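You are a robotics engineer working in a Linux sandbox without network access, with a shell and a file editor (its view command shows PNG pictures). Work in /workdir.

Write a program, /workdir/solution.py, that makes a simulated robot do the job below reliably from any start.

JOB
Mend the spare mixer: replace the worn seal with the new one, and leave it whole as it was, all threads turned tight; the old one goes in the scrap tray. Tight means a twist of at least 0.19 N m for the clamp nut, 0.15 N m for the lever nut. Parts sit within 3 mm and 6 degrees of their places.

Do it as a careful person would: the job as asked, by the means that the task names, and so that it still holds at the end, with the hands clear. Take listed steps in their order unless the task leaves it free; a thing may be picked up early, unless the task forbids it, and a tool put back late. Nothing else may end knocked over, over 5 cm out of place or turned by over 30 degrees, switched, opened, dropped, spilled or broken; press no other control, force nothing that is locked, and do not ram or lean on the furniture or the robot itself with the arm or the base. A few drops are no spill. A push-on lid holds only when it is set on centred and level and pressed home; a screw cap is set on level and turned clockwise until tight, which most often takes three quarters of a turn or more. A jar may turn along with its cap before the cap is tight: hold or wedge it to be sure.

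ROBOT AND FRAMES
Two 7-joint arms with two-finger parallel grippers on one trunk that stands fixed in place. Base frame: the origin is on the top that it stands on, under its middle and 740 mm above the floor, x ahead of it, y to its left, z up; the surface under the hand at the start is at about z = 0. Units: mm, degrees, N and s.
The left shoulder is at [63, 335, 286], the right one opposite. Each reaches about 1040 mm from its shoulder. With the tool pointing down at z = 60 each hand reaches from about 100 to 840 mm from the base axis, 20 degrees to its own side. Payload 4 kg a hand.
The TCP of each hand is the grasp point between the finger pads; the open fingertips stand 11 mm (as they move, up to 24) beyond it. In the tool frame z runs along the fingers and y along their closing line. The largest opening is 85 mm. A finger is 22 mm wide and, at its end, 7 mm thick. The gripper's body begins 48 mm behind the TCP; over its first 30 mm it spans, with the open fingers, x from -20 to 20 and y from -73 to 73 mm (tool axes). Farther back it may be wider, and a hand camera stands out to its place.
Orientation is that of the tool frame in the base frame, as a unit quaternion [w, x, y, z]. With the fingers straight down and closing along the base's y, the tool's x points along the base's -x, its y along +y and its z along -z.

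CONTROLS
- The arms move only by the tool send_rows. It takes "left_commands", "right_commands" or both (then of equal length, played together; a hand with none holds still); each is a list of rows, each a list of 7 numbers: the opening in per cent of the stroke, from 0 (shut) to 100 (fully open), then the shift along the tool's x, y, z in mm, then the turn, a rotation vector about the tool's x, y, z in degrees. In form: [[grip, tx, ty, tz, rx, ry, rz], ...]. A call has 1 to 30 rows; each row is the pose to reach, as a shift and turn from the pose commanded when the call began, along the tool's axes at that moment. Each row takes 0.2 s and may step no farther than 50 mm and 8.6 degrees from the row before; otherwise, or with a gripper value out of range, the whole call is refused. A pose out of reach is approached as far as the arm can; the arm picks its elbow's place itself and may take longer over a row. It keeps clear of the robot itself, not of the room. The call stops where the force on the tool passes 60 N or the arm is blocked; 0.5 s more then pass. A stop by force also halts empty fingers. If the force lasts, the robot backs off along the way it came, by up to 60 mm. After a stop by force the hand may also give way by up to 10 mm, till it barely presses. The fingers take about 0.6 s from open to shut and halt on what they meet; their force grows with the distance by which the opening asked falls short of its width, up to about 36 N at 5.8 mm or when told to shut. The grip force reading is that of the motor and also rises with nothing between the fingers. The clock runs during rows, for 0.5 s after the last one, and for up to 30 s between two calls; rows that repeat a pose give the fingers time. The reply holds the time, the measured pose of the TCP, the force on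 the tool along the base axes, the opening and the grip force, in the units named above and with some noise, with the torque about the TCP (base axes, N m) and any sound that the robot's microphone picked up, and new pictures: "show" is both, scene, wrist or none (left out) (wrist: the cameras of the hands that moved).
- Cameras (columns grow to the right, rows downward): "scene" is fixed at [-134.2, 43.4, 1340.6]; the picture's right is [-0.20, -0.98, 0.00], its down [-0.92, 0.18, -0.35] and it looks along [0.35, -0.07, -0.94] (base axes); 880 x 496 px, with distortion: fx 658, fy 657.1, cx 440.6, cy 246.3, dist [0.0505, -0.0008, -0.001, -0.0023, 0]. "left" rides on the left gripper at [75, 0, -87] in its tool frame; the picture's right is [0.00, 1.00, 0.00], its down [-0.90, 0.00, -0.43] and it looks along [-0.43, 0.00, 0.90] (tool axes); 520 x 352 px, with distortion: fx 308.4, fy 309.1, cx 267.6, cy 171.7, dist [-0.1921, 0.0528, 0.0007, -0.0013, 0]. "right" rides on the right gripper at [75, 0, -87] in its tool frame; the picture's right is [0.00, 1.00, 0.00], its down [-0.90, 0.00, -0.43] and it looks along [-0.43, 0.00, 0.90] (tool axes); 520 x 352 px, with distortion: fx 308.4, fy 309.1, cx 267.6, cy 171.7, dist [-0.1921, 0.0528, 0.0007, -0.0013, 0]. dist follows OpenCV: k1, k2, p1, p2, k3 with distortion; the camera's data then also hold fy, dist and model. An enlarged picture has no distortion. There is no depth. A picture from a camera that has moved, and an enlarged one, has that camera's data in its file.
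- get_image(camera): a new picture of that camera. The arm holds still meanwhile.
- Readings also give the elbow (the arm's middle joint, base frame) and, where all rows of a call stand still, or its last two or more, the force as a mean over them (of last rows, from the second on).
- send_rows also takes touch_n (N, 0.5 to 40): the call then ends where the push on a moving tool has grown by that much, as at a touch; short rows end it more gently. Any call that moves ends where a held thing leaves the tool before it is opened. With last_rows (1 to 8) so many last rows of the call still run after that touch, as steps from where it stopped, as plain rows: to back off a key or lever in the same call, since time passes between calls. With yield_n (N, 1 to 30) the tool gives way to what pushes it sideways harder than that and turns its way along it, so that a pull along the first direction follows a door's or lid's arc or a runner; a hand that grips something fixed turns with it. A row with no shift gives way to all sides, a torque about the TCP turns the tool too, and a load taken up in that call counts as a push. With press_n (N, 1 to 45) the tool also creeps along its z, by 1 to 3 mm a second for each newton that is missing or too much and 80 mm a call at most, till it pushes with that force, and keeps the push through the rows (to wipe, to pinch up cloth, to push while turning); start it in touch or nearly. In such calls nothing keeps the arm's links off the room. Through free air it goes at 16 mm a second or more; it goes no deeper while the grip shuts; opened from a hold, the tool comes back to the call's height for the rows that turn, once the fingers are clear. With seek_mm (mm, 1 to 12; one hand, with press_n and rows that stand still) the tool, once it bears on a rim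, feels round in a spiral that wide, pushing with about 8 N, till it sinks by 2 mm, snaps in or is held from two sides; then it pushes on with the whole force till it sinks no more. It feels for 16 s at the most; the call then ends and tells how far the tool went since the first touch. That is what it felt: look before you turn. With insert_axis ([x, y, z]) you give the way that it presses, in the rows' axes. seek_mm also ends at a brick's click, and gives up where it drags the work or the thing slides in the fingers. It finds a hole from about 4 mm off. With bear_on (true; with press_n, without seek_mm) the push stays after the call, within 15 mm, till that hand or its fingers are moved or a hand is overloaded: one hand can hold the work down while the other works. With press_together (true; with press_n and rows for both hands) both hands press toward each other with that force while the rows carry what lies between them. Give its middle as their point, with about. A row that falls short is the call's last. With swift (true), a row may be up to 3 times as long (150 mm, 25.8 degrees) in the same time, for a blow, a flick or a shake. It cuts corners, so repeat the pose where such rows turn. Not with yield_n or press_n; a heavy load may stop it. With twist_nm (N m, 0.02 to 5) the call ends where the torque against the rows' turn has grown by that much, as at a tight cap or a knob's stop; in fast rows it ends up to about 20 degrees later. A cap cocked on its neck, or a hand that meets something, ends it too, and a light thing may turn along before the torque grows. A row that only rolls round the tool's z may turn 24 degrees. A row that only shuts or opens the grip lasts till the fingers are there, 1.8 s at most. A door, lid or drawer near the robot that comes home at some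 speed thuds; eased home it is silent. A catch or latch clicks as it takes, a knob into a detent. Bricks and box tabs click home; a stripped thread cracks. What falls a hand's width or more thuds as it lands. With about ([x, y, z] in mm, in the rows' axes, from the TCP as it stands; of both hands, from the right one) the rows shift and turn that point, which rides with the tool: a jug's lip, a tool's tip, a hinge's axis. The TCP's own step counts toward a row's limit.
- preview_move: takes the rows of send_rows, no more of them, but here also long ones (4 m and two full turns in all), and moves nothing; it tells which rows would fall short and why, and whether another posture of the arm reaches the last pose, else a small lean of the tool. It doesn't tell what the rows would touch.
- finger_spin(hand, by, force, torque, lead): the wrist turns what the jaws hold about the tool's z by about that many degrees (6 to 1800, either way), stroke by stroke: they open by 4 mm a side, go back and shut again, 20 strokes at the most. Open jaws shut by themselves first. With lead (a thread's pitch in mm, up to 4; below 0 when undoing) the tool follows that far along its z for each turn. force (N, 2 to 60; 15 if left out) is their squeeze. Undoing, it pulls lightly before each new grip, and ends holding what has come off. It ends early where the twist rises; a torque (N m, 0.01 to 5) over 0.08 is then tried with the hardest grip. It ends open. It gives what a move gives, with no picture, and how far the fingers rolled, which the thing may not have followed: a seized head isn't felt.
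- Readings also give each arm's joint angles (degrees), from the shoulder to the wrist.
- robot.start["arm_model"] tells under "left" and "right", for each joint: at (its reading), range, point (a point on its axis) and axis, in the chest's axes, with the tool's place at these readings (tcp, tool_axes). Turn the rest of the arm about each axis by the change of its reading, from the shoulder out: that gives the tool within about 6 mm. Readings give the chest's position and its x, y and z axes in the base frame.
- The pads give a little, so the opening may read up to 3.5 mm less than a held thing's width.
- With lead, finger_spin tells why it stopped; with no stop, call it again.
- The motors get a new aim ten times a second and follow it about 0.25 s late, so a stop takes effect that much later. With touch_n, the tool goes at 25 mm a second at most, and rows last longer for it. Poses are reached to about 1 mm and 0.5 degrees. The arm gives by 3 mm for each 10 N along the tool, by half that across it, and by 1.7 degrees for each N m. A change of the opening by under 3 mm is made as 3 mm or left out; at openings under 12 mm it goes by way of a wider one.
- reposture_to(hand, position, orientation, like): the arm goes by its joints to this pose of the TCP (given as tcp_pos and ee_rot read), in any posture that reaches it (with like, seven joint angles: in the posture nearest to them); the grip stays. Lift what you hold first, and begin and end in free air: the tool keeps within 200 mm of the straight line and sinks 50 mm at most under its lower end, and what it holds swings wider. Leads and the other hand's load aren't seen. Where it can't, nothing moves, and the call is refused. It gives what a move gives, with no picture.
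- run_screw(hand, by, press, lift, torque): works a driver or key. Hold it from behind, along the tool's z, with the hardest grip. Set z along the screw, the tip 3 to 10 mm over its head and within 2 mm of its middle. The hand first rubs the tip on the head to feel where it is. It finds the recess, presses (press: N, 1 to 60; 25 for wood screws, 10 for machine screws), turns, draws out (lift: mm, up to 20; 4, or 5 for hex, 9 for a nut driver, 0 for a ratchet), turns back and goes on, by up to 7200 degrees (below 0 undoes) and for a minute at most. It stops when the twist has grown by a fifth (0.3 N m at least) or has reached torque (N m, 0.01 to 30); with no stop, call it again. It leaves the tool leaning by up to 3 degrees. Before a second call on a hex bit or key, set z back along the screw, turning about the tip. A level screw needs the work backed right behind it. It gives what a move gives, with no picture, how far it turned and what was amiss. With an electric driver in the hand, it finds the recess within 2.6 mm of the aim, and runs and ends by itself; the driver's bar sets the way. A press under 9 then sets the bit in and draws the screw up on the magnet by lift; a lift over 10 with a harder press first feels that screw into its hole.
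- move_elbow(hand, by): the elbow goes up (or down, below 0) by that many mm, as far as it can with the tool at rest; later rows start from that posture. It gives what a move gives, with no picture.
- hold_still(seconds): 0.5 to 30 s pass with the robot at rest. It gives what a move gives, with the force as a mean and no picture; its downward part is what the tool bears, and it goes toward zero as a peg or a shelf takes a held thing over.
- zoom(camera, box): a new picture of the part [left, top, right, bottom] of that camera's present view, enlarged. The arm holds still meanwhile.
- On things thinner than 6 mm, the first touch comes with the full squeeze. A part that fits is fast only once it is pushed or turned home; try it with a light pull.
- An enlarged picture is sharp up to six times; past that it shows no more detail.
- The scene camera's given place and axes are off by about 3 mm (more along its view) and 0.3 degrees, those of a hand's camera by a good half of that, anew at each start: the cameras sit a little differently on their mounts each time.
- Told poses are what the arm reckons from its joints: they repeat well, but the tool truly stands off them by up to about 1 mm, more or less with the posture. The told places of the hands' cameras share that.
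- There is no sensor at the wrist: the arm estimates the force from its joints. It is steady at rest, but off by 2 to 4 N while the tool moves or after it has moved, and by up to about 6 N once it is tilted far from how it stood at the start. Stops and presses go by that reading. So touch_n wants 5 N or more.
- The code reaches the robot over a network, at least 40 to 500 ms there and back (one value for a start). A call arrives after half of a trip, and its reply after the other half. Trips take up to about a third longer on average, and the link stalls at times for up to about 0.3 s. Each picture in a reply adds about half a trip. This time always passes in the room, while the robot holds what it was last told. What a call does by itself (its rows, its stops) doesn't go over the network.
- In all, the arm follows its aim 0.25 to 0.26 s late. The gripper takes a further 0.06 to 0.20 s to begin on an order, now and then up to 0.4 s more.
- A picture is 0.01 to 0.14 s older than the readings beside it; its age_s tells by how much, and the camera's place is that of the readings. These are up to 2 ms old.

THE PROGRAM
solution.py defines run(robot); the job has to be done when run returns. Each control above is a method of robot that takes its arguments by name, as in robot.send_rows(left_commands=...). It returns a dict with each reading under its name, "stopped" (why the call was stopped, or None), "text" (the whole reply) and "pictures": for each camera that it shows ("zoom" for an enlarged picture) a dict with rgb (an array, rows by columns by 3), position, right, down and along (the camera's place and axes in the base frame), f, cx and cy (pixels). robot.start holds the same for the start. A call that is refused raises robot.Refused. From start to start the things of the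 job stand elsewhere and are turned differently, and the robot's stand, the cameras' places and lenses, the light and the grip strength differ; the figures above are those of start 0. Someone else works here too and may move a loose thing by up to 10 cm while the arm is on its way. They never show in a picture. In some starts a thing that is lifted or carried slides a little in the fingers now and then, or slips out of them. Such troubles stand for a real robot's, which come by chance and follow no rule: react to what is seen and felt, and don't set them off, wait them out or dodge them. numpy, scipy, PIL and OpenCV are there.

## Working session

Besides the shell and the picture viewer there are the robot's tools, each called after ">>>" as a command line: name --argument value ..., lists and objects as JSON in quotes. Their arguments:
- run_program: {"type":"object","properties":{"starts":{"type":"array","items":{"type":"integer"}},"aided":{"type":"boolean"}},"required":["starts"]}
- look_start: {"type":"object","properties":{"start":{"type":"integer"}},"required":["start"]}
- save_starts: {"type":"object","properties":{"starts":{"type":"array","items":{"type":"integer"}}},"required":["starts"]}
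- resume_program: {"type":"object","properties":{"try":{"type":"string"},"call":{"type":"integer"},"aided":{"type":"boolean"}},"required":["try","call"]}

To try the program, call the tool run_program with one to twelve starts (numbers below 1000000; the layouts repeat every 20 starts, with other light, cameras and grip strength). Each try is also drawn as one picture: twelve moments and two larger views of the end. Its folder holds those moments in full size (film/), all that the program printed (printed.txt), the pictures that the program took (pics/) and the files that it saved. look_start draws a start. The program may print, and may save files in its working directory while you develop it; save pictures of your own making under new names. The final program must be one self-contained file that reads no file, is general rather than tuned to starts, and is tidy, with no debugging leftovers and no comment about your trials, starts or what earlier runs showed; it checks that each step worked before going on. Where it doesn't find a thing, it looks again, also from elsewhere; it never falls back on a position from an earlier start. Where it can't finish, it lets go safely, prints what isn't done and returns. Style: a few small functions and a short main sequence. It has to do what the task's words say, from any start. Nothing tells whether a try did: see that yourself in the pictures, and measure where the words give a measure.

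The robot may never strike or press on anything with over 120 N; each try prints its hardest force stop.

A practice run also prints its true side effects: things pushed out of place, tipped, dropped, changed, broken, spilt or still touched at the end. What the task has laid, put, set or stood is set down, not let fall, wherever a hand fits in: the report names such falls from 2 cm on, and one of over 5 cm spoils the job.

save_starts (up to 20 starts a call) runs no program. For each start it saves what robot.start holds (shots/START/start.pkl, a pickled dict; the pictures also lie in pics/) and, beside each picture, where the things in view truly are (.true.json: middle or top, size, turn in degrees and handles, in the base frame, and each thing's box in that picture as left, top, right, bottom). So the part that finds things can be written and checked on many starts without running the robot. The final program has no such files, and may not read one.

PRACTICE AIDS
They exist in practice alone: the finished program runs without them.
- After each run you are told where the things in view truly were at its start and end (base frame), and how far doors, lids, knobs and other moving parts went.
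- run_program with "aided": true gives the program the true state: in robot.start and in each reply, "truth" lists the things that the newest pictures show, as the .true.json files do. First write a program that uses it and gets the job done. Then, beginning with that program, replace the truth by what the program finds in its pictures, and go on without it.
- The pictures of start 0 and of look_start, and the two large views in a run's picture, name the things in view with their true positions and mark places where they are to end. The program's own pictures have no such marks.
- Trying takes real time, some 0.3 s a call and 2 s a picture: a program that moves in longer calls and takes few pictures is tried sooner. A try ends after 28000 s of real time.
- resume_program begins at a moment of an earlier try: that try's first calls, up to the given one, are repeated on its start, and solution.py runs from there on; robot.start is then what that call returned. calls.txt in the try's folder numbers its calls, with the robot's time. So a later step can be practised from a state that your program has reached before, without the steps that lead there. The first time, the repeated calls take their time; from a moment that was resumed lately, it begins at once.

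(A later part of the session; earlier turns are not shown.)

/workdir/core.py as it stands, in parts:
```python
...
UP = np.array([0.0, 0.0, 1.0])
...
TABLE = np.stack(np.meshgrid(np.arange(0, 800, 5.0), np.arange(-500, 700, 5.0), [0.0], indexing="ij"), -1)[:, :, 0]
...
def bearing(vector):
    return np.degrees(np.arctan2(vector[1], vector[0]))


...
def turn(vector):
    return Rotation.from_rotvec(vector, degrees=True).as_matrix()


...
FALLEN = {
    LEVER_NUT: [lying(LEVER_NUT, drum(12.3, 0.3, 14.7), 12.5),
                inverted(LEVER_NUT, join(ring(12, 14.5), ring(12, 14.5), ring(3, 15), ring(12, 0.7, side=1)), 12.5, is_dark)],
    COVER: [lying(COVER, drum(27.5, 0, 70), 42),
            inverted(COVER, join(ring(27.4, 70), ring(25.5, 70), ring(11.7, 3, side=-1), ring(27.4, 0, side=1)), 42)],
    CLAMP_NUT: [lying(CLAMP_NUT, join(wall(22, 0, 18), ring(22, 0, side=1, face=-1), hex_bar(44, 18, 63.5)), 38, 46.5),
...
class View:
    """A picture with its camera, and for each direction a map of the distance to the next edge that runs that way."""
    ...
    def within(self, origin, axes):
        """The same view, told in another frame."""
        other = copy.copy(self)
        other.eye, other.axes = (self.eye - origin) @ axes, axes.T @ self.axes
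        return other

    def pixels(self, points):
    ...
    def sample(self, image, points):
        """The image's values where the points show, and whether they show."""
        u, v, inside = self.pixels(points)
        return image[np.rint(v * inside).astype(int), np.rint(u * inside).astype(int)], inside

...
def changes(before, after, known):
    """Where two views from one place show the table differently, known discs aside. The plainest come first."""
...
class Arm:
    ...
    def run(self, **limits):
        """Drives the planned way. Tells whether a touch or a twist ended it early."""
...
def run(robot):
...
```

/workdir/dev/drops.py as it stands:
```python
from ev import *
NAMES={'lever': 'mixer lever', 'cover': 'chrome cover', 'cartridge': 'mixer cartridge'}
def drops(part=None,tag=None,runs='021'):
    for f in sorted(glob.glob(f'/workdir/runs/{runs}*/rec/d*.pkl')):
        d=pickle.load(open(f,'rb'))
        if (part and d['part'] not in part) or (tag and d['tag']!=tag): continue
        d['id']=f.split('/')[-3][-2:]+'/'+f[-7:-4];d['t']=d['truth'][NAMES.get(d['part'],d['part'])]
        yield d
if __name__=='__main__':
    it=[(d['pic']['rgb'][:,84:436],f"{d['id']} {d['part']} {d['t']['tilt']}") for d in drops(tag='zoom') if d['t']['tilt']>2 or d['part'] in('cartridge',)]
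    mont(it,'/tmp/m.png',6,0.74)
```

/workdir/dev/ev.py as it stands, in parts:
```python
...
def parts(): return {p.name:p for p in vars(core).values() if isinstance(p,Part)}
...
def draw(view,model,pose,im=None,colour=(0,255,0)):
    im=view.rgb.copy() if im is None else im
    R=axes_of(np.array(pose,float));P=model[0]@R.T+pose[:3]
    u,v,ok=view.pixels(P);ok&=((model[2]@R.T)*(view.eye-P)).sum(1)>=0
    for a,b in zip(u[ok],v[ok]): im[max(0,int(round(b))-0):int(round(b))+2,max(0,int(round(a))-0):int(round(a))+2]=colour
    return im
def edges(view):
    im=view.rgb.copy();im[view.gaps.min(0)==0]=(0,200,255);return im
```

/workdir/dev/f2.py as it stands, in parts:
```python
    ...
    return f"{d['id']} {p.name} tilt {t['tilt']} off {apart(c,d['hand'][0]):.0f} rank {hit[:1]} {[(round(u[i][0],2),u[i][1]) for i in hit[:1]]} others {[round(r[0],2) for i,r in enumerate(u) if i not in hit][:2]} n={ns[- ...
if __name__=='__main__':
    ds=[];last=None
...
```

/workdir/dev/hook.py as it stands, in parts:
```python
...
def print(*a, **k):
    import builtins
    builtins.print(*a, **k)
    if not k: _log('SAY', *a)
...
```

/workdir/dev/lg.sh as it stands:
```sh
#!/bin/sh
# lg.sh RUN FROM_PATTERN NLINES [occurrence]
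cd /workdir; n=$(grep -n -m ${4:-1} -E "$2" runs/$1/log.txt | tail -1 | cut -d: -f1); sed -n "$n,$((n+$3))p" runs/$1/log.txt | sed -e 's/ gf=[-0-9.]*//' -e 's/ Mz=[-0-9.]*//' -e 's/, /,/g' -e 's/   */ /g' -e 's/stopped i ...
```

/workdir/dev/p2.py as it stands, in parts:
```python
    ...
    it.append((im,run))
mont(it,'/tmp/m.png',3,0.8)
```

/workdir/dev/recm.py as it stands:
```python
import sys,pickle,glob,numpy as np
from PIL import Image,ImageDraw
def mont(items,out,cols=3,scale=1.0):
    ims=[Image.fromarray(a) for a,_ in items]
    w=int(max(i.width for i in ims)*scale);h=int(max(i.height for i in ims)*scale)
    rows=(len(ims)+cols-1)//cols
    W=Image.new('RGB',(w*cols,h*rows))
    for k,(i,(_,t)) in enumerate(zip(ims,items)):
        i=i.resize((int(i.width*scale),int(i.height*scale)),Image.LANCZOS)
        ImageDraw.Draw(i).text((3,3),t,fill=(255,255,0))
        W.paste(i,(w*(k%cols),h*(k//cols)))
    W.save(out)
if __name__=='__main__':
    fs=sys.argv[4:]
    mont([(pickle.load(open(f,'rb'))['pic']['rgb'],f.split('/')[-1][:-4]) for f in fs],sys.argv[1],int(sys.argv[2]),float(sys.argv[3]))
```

```bash
cd /workdir/dev; cat > ch.py <<'E'
from ev import *
def load(run,n):
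    d=pickle.load(open(f'/workdir/runs/{run}/rec/{n:03d}.pkl','rb'));v=View(d['pic'],d['mount']);return v,d
def cases(runs):
    for f in sorted(sum((glob.glob(f'/workdir/runs/{r}*/rec/c*.pkl') for r in runs.split(',')),[])):
        c=pickle.load(open(f,'rb'));run=f.split('/')[-3];c['id']=run[4:].replace('start','')+'/'+f[-7:-4]
        c['b'],_=load(run,c['before']);c['a'],d=load(run,c['n']);c['truth']=d['truth'];c['run']=run;yield c
if __name__=='__main__':
    it=[]
    for c in cases('024'):
        if c['id'] in sys.argv[1:]:
            a=c['a'].rgb.copy()
            for p in changes(c['b'],c['a'],c['known']):
                u,v,_=c['a'].pixels(p+12*UP);cv2.circle(a,(int(u),int(v)),9,(255,0,255),1)
            it+=[(c['b'].rgb[:,:],c['id']+' before'),(a[:,:],c['id'])]
    mont(it,'/tmp/m.png',2,1)
E
ls ../runs/024_start143/rec/c*; python3 ch.py 142/089 143/$(ls ../runs/024_start143/rec/c* | sed -n 2p | sed 's/.*c\([0-9]*\).pkl/\1/')
```

```text
../runs/024_start143/rec/c073.pkl
../runs/024_start143/rec/c109.pkl
../runs/024_start143/rec/c113.pkl
../runs/024_start143/rec/c117.pkl
../runs/024_start143/rec/c121.pkl
../runs/024_start143/rec/c125.pkl
```

View /tmp/m.png

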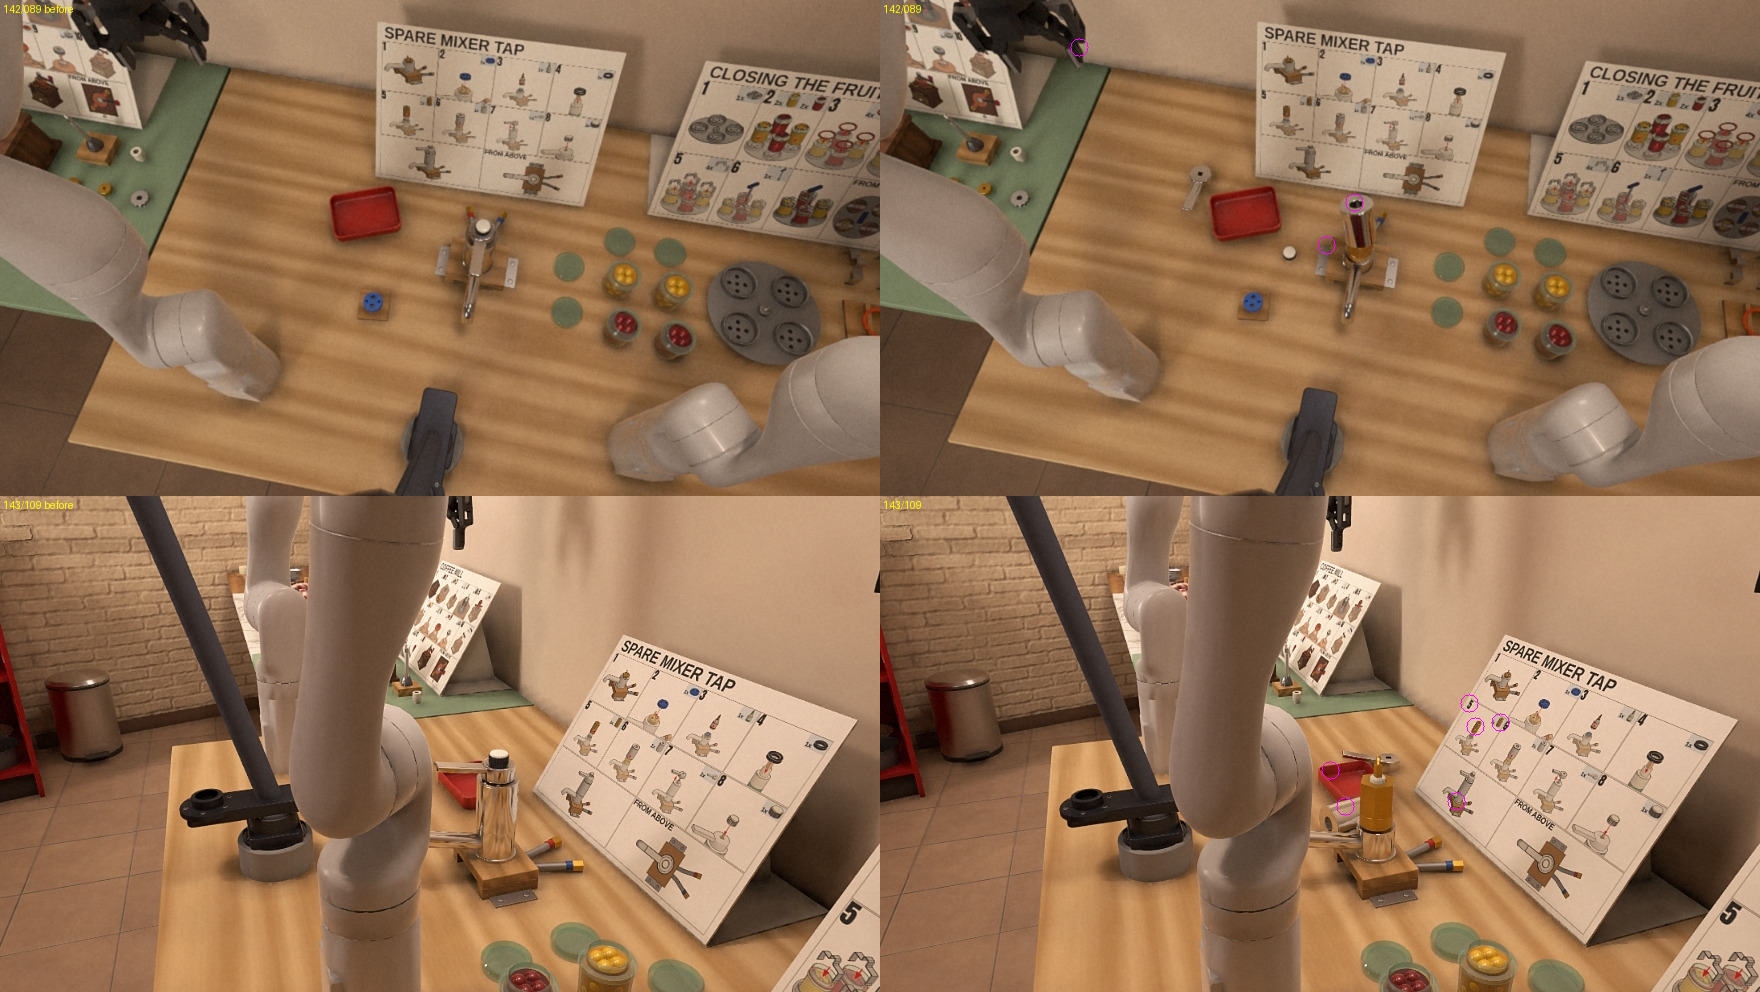

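```bash
cd /workdir; dev/lg.sh 024_start140 "== erect" 22; echo; dev/lg.sh 024_start148 "== erect" 9; echo; dev/lg.sh 024_start154 "CHANGES" 14
```

```text
== erect clamp nut clamp nut t=478.5 call=181
== pick clamp nut t=478.5 call=181
[182] t=485.1 travel r p=[316.3,247.6,210.2] F=[-0.6,1.0,1.4] w=85.3 j=[62,50,-7,47,5,83,-2] 
 FIND 183 spot clamp nut/1 [0.57,0.57,0.57] [ 303.1 219.5 -0.9 -107.4 0. 0. ] err=[-2.9 -5.5 9.1] -0.4 tilt=91.0 1.3s
 >> 3.11 times; it has an f,cx and cy of its own
 FIND 184 spot clamp nut/1 [0.49,0.49,0.48] [ 303.9 218.8 -0.9 -106.3 0. 0. ] err=[-2.1 -6.2 9.1] 0.7 tilt=91.0 0.4s
[185] t=489.9 travel r p=[303.7,218.5,210.7] F=[-0.3,0.9,0.5] w=85.3 j=[61,44,-9,57,7,77,3] 
[186] t=491.6 pick r p=[304.2,219.3,84.2] F=[-0.9,0.5,1.2] w=85.3 j=[61,51,-9,68,8,60,2] 
 >> 1.66 times; it has an f,cx and cy of its own
 FIND 187 pick clamp nut/1 [0.43,0.42,0.35] [ 302.4 219.1 -0.9 -107.9 0. 0. ] err=[-3.6 -5.9 9.1] -0.9 tilt=91.0 0.4s
[188] t=494.4 reach_down r p=[303.1,219.3,84.2] F=[-0.2,0.3,1.4] w=61.1 j=[61,51,-9,68,8,60,2] 
[189] t=495.6 reach_down r p=[303.0,218.7,73.4] F=[-1.0,1.5,0.1] w=61.1 j=[61,52,-9,69,8,59,2] 
[190] t=498.5 reach_down r {'touch_n': 7} p=[302.5,219.3,26.7] F=[-1.4,1.1,1.7] w=61.1 j=[61,56,-8,70,9,54,1] 
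[191] t=500.5 close_on r p=[302.2,219.3,27.1] F=[-1.1,0.5,1.8] w=49.7 j=[61,56,-8,70,9,53,1] 
SAY clamp nut: the fingers did not get the clamp nut
== back_off clamp nut t=500.5 call=191
[192] t=501.9 release r p=[302.3,219.3,27.0] F=[-0.7,1.1,0.7] w=64.0 j=[61,56,-9,70,8,54,2] 
[193] t=505.8 back_off r p=[302.2,218.9,236.2] F=[-1.6,0.7,-0.3] w=64.0 j=[61,44,-10,54,7,81,3] 
== recover clamp nut t=505.8 call=193
[194] t=507.7 use r p=[302.5,219.3,299.0] F=[-0.7,0.9,0.0] w=64.0 j=[62,43,-10,44,7,92,4] 
[195] t=513.9 use r reposture_to p=[299.6,-620.0,379.7] F=[0.1,1.7,0.9] w=64.0 j=[-48,8,2,83,0,87,1] 
[196] t=518.5 use l reposture_to p=[278.4,-120.0,329.9] F=[1.9,-0.1,0.6] w=63.7 j=[62,26,-2,68,1,85,0] 
[197] t=523.3 overlook l reposture_to p=[399.6,450.3,380.3] F=[0.3,-1.4,-0.6] w=63.7 j=[-18,6,1,86,0,87,1] 

== erect clamp nut clamp nut t=311.1 call=123
== pick clamp nut t=311.1 call=123
[124] t=317.3 travel l p=[510.1,228.8,208.7] F=[-31.3,17.5,-2.1] w=85.3 j=[0,24,-16,95,7,56,-7] 
SAY clamp nut: the left arm did not get there: it fell short
== back_off clamp nut t=317.3 call=124
[125] t=319.2 back_off l p=[493.5,231.2,228.3] F=[-36.6,15.9,-13.1] w=85.3 j=[2,27,-16,86,7,72,-8] 
SAY Given up: the left arm did not get there: it fell short.
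SAY Not done: park clamp nut,park thrust ring,park cartridge,scrap worn seal,put_on new seal,put_on cartridge,put_on thrust ring,put_on clamp nut,put_on cover,put_on lever,put_on lever nut
[126] t=320.9 withdraw l p=[507.4,214.9,315.5] F=[-34.4,2.5,-21.4] w=85.3 j=[4,21,-16,79,8,78,-6] 
END 320.9 {'lever nut': array([250. , 10. , 0.5,300. , 0. ]),'lever': array([399.9,210.6, 0. ,169. , 0. ]),'cover': array([310., 10., 0.,200., 0.]),'clamp nut': array([498.,228.,-10.,219., 91.]),'thrust ring': 

 CHANGES [array([ 48.3,-255.5]),array([695.6,669.5]),array([771. ,675.7])] true [45.0,-258.0,27.0] tilt 90
== identify cover t=211.0 call=89
[90] t=219.1 travel l p=[87.4,-201.1,378.5] F=[0.8,1.1,0.6] w=85.3 j=[-72,-39,-119,48,-34,105,86] 
[91] t=220.1 travel l p=[55.7,-244.1,379.3] F=[0.7,-2.1,1.2] w=85.3 j=[-76,-45,-122,33,-40,111,78] 
 >> left hand out of reach,approached as far as the arm can: row 2 (row 2: the arm would meet the other arm; short by 14.0 mm and 0.0 degrees)
SAY cover: the left arm did not get there: it fell short
== back_off cover t=220.1 call=91
[92] t=221.1 back_off l p=[55.5,-244.2,383.0] F=[0.7,-1.8,1.3] w=85.3 j=[-77,-45,-122,33,-40,112,78] 
SAY Given up: the left arm did not get there: it fell short.
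SAY Not done: park cover,park clamp nut,park thrust ring,park cartridge,scrap worn seal,put_on new seal,put_on cartridge,put_on thrust ring,put_on clamp nut,put_on cover,put_on lever,put_on lever nut
END 221.1 {'lever nut': array([370. ,118. , 0.5,320. , 0. ]),'lever': array([401.3,188. , 0. ,159. , 0. ]),'cover': array([ 45.,-258., -8., 187., 90.]),'clamp nut': array([379.,-70., 78.,180., 0.]),'thrust ring
```

```bash
cd /workdir; W=170 dev/lg.sh 024_start142 "identify_on_mixer cover \[0.81" 32; W=170 dev/lg.sh 024_start140 "identify_on_mixer lever \[0.83" 20
```

```text
 FIND 101 identify_on_mixer cover [0.81,0.81,0.81] [331.1 -18.8 131.2 0. -13.4 25.7] err=[-13.9 -7.8 6.2] 0.0 tilt=29.0 6.8s
== pick cover t=271.9 call=101
[102] t=282.2 travel l p=[349.5,-42.6,236.1] F=[-1.8,1.2,0.3] w=84.8 j=[66,26,21,87,-9,68,8] 
 FIND 103 spot cover [0.71,0.71,0.71] [330.9 -18.9 131.2 0. -13.4 25.7] err=[-14.1 -7.9 6.2] 0.0 tilt=29.0 1.0s
 >> 1.47 times; it has an f,cx and cy of its own
 FIND 104 spot cover [0.71,0.71,0.71] [330.9 -19.2 131.2 0. -13.4 25.7] err=[-14.1 -8.2 6.2] 0.0 tilt=29.0 0.3s
[105] t=285.3 travel l p=[330.7,-19.0,236.5] F=[-1.2,0.6,-0.8] w=84.8 j=[68,22,23,93,-9,66,1] 
[106] t=286.2 pick l p=[330.7,-18.8,241.2] F=[-2.0,2.3,-2.4] w=84.8 j=[68,22,23,93,-9,66,1] 
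 >> 1.43 times; it has an f,cx and cy of its own
 FIND 107 pick cover [0.64,0.64,0.64] [330.8 -19.3 131.2 0. -13.4 25.7] err=[-14.2 -8.3 6.2] 0.0 tilt=29.0 0.3s
[108] t=287.8 reach_down l p=[372.7,4.3,241.4] F=[-1.5,1.5,0.0] w=68.9 j=[62,23,23,91,-10,67,8] 
[109] t=290.2 reach_down l p=[373.2,3.7,219.2] F=[2.1,1.2,-0.5] w=68.9 j=[40,33,17,84,-32,82,30] 
[110] t=292.7 reach_down l {'touch_n': 7} p=[356.4,-6.0,183.3] F=[-0.5,2.2,-0.4] w=68.9 j=[41,35,15,88,-33,77,32] 
[111] t=294.2 close_on l p=[356.7,-5.8,183.9] F=[2.3,1.1,-0.2] w=54.8 j=[41,35,15,88,-32,77,33] 
[112] t=297.3 pick l p=[330.6,-18.1,221.5] F=[0.8,1.1,-0.7] w=54.8 j=[67,23,22,95,-9,63,7] 
== park cover t=297.3 call=112
[113] t=301.4 travel l p=[389.9,90.3,250.9] F=[0.1,0.5,-0.6] w=54.8 j=[80,25,64,98,-23,71,-60] 
[114] t=302.7 set_down l p=[390.0,90.1,152.7] F=[0.8,1.5,-1.2] w=54.8 j=[75,33,58,108,-33,57,-52] 
 >> 1.55 times; it has an f,cx and cy of its own
 FIND 115 measure_hold cover [0.81,0.79,0.79] [ -0.7 -0.6 -61.4 50.5 0.4 -1. ] err=[1.2 0.2 0.3] 0.0 tilt=1.0 0.2s
 FIND 115 measure_hold cover [0.52] [ -0.6 -0.3 -60. 50.5 0.8 0. ] err=[1. 0.4 1.7] 0.0 tilt=1.0 0.1s
[116] t=304.1 set_down l p=[389.5,91.0,150.5] F=[2.8,2.2,-0.1] w=54.8 j=[75,32,57,109,-34,55,-51] 
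[117] t=308.7 set_down l {'touch_n': 7} p=[389.2,91.0,62.1] F=[-0.5,1.7,0.7] w=54.8 j=[68,41,48,115,-45,43,-42] STOP row 20 (left hand): the force on the tool changed by 
[118] t=309.9 set_down l {'touch_n': 7} p=[389.3,91.1,62.0] F=[-0.6,-0.3,0.4] w=54.8 j=[68,41,48,114,-45,44,-41] STOP row 3 (left hand): the force on the tool changed by 
[119] t=311.2 release l p=[389.4,90.5,61.8] F=[-0.5,1.8,-0.3] w=68.9 j=[68,41,48,114,-45,43,-42] 
== move clamp nut park t=311.2 call=119
== take_off clamp nut t=311.2 call=119
[120] t=313.8 travel l p=[389.5,89.6,211.2] F=[-0.8,2.2,-1.8] w=68.9 j=[79,28,62,103,-27,65,-57] 
[121] t=316.8 travel l p=[329.7,-20.5,210.6] F=[-1.0,2.2,-0.4] w=84.8 j=[35,25,-23,94,11,62,-10] 
[122] t=318.1 inspect l p=[330.0,-21.1,215.8] F=[0.2,2.4,-2.5] w=84.8 j=[35,25,-23,94,11,62,-10] 
 >> 2.20 times; it has an f,cx and cy of its own
 FIND 123 inspect clamp nut [0.65,0.65,0.64] [328.5 -18.2 75.3 179.9 0. 0. ] err=[-0.5 1.8 -2.7] -0.1 tilt=0.0 0.3s
[124] t=320.2 reach_down l p=[331.1,-20.0,215.6] F=[-0.7,0.9,-0.6] w=58.1 j=[10,44,-75,93,44,77,27] 
 FIND 105 identify_on_mixer lever [0.83,0.83,0.83] [ 280.5 -121.9 155.7 -176.8 -1.2 -6.7] err=[ 2. -0.7 5.7] 0.2 tilt=6.0 8.4s
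== pick lever t=284.8 call=105
[106] t=296.8 travel l p=[293.6,-149.4,211.4] F=[1.1,-0.4,-0.5] w=85.3 j=[56,35,-13,75,8,69,-5] 
 FIND 107 spot lever [0.66,0.66,0.65] [ 281.1 -122.2 155.7 -178.5 -1.2 -6.7] err=[ 2.6 -0.9 5.7] -1.5 tilt=6.0 1.2s
 >> 1.83 times; it has an f,cx and cy of its own
 FIND 108 spot lever [0.76,0.76,0.76] [ 280.9 -122.2 155.7 -178.4 -1.2 -6.7] err=[ 2.4 -1. 5.7] -1.4 tilt=6.0 0.4s
[109] t=302.2 travel l p=[281.0,-122.3,211.2] F=[0.9,-1.1,0.0] w=85.3 j=[86,34,38,83,-22,69,-47] 
[110] t=303.3 pick l p=[281.0,-122.5,215.5] F=[0.8,-0.8,-1.0] w=85.3 j=[86,33,38,83,-21,70,-47] 
 >> 1.77 times; it has an f,cx and cy of its own
 FIND 111 pick lever [0.76,0.76,0.76] [ 280.5 -122. 155.7 -176.1 -1.2 -6.7] err=[ 2. -0.8 5.7] 0.9 tilt=6.0 0.4s
[112] t=306.1 reach_down l p=[275.0,-121.2,215.3] F=[1.5,-0.6,-0.2] w=56.4 j=[87,33,38,84,-21,69,-48] 
[113] t=307.4 reach_down l p=[274.7,-121.0,205.8] F=[1.0,-0.5,1.4] w=56.4 j=[93,31,40,90,-17,61,-51] 
[114] t=309.4 reach_down l {'touch_n': 7} p=[278.0,-121.1,180.3] F=[0.7,-1.1,1.3] w=56.4 j=[92,33,39,91,-18,57,-50] 
[115] t=311.1 close_on l p=[277.9,-120.9,180.4] F=[0.6,-1.3,0.9] w=42.9 j=[92,33,39,91,-18,57,-50] 
[116] t=313.0 pick l p=[280.9,-122.4,210.6] F=[-0.2,-0.7,-1.2] w=42.9 j=[86,33,37,83,-21,69,-48] 
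== park lever t=313.0 call=116
[117] t=317.4 travel l p=[450.4,200.8,215.8] F=[0.4,-1.2,-0.9] w=42.9 j=[46,21,38,101,-15,61,17] 
[118] t=318.9 set_down l p=[450.8,200.3,118.6] F=[0.4,-0.3,-2.0] w=42.9 j=[42,30,34,110,-23,46,24] 
 >> 1.96 times; it has an f,cx and cy of its own
 FIND 119 measure_hold lever [0.66,0.65,0.63] [ -1.8 -2. -26.6 181.1 0.3 0.7] err=[-0.1 -0.1 1. ] -0.2 tilt=1.0 0.4s
 FIND 119 measure_hold lever [0.6,0.6] [ -0.1 -2. -24.9 181.1 0.6 0. ] err=[ 1.4 -0.6 2.7] -0.2 tilt=1.0 0.3s
```

```bash
cd /workdir/dev; cat >> ev.py <<'E'
def load(run,n):
    d=pickle.load(open(glob.glob(f'/workdir/runs/{run}*/rec/{n:03d}.pkl')[0],'rb'));return View(d['pic'],d['mount']),d
def shape_of(k):
    p=parts()[k['part']];return FALLEN[p][k['shape']-1] if k.get('shape') else p
def shown(run,n,i=-1,m=None):
    v,d=load(run,n);k=d['finds'][i];pose=k['fits'][0][1]
    if k['who']=='measure_hold': v=v.within(*k['hand'])
    return draw(v,shape_of(k).outline,pose,edges(v) if m else None),f"{run[4:]}/{n} {k['who']} {k['part']} {k['fits'][0][0]:.2f}"
E
python3 - <<'E'
from ev import *
it=[]
for run,n,i in (('024_start140',181,1),('024_start140',184,0),('024_start140',187,0),('024_start148',123,1)):
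    it+=[(load(run,n)[0].rgb,''),shown(run,n,i,1)]
mont(it,'/tmp/m.png',4,0.85)
E
```

```text
(no output)
```

View /tmp/m.png

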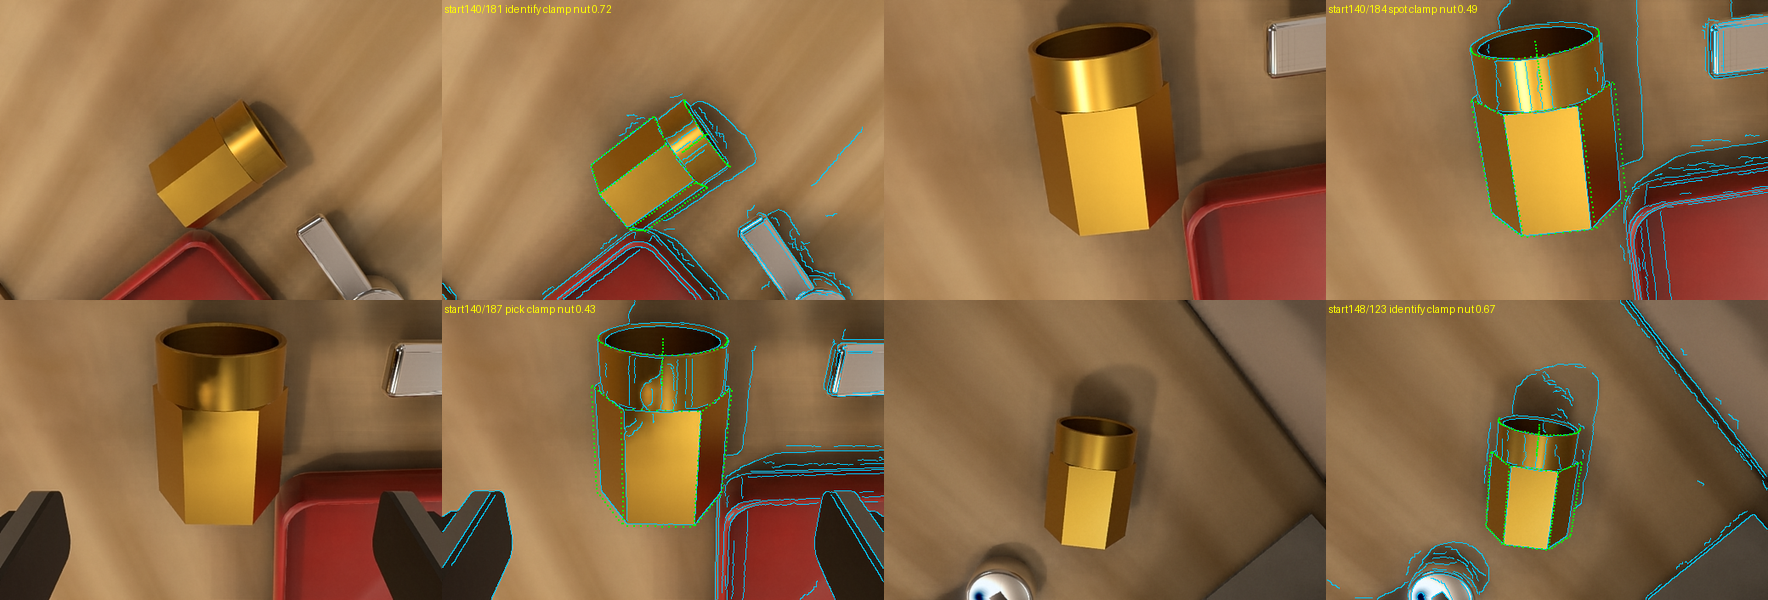

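```bash
cd /workdir/dev; python3 - <<'E'
from ev import *
it=[]
run='024_start148'
for n in (3,6,7,8,9,10,11,12,13,14,15,16,17,18):
    try: v,d=load(run,n)
    except Exception: continue
    if d['who']!='overlook': continue
    im,ins=v.sample(v.rgb,TABLE);im=im*ins[...,None]
    im=cv2.resize(np.ascontiguousarray(im[::-1,::-1]),None,fx=2,fy=2)
    it.append((im,f'{n} {d["hand"][0]} h={bearing(d["hand"][1][:,0]):.0f}'))
mont(it,'/tmp/m.png',3,1)
E
```

```text
(no output)
```

View /tmp/m.png

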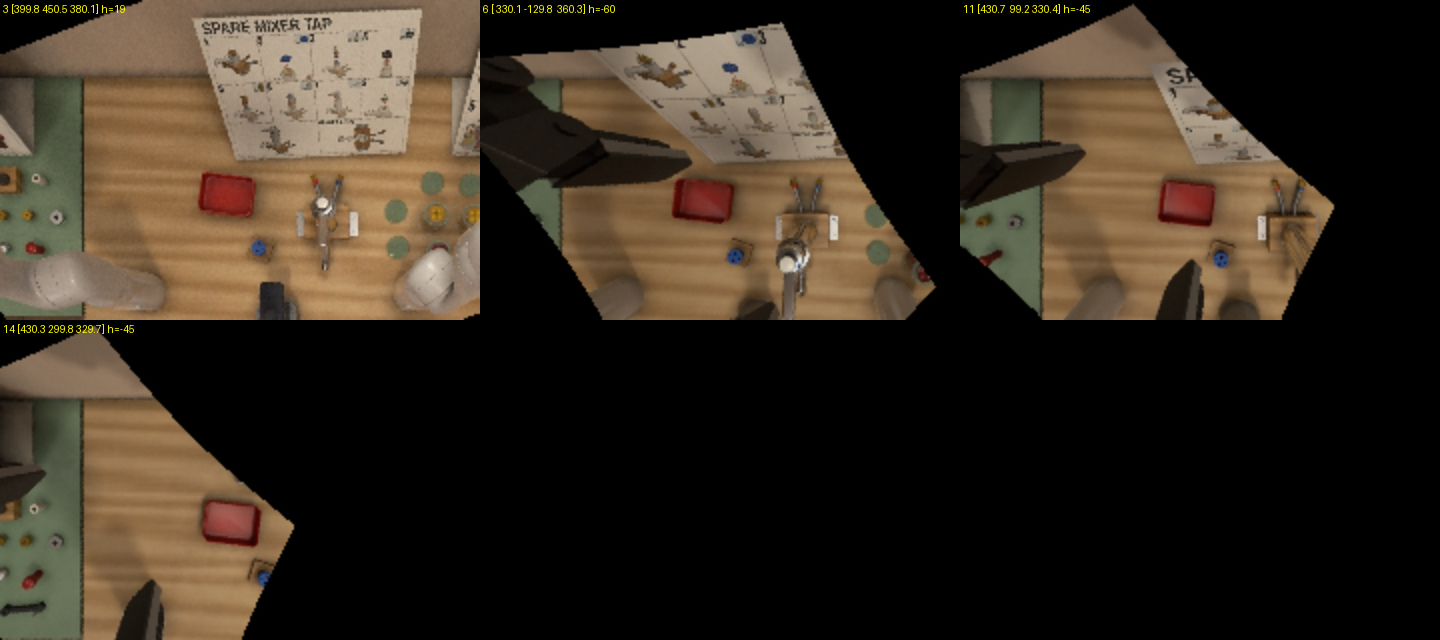

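```bash
cd /workdir/dev; cat > /tmp/q.py <<'E'
import sys;sys.path[:0]=['/workdir/dev']
from drops import *
seen=set()
for d in drops(tag='zoom'):
    t=d['t'];T=d['truth']
    if t['tilt']<20: continue
    c=np.array(t['centre'],float);tr=T['scrap tray'];ax=np.array(T.get('worn seal',T.get('mixer cartridge'))['centre'][:2]) if d['part']!='cartridge' and d['part']!='worn seal' else None
    lay={0:(279,-120),1:(279,-20),2:(329,-20),3:(279,-120),4:(279,-120),6:(329,-70),8:(229,-120),10:(379,-220),14:(379,-70),15:(379,-120),16:(379,-20),17:(279,-20)}[int(d['id'][:2])%20]
    r=(c[:2]-tr['centre'][:2])@turn((tr['yaw']+270)*UP)[:2,:2]
    print(d['id'],d['part'],'tilt',t['tilt'],'z',c[2],'rel mixer',c[:2]-lay,'rel tray',r,'yaw',t['yaw'],'abs',c[:2])
E
python3 /tmp/q.py
```

```text
60/089 cover tilt 90 z 27.0 rel mixer [-45. 107.] rel tray [ 79.  149.5] yaw -80.0 abs [234. -13.]
60/131 cartridge tilt 20 z 137.0 rel mixer [17.  0.] rel tray [ -8.6 236.8] yaw -59.0 abs [ 296. -120.]
63/072 lever tilt 174 z 10.0 rel mixer [ 49. 119.] rel tray [ 23.3 119.9] yaw 64.0 abs [328.  -1.]
63/089 cover tilt 30 z 161.0 rel mixer [ 0. 20.] rel tray [ 77.4 216.2] yaw -8.0 abs [ 279. -100.]
64/055 lever nut tilt 90 z 13.0 rel mixer [-59. 167.] rel tray [ -19.7 -134.2] yaw 92.0 abs [220.  47.]
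64/072 lever tilt 90 z 29.0 rel mixer [ 85. 191.] rel tray [-70.8   2.5] yaw -60.0 abs [364.  71.]
68/072 lever tilt 90 z 17.0 rel mixer [147. 115.] rel tray [-92.7 126. ] yaw -73.0 abs [376.  -5.]
70/078 lever tilt 174 z 10.0 rel mixer [-52. 163.] rel tray [123.8  47.8] yaw 136.0 abs [327. -57.]
70/129 clamp nut tilt 180 z 36.0 rel mixer [ 70. 249.] rel tray [ 19.2 -33.2] yaw -127.0 abs [449.  29.]
70/146 cartridge tilt 90 z 18.0 rel mixer [-327.  137.] rel tray [373.7 177.8] yaw -6.0 abs [ 52. -83.]
74/090 cover tilt 180 z 35.0 rel mixer [-136.   55.] rel tray [202.8 136.7] yaw -83.0 abs [243. -15.]
75/056 lever nut tilt 180 z 8.0 rel mixer [-34. 206.] rel tray [81.7 59.1] yaw -129.0 abs [345.  86.]
76/055 lever nut tilt 90 z 13.0 rel mixer [-38. 173.] rel tray [110.6  30. ] yaw 166.0 abs [341. 153.]
76/083 cover tilt 90 z 27.0 rel mixer [-106.   52.] rel tray [211.  125.8] yaw -51.0 abs [273.  32.]
76/117 clamp nut tilt 91 z 22.0 rel mixer [-12. 633.] rel tray [ -48.8 -402.3] yaw -131.0 abs [367. 613.]
```

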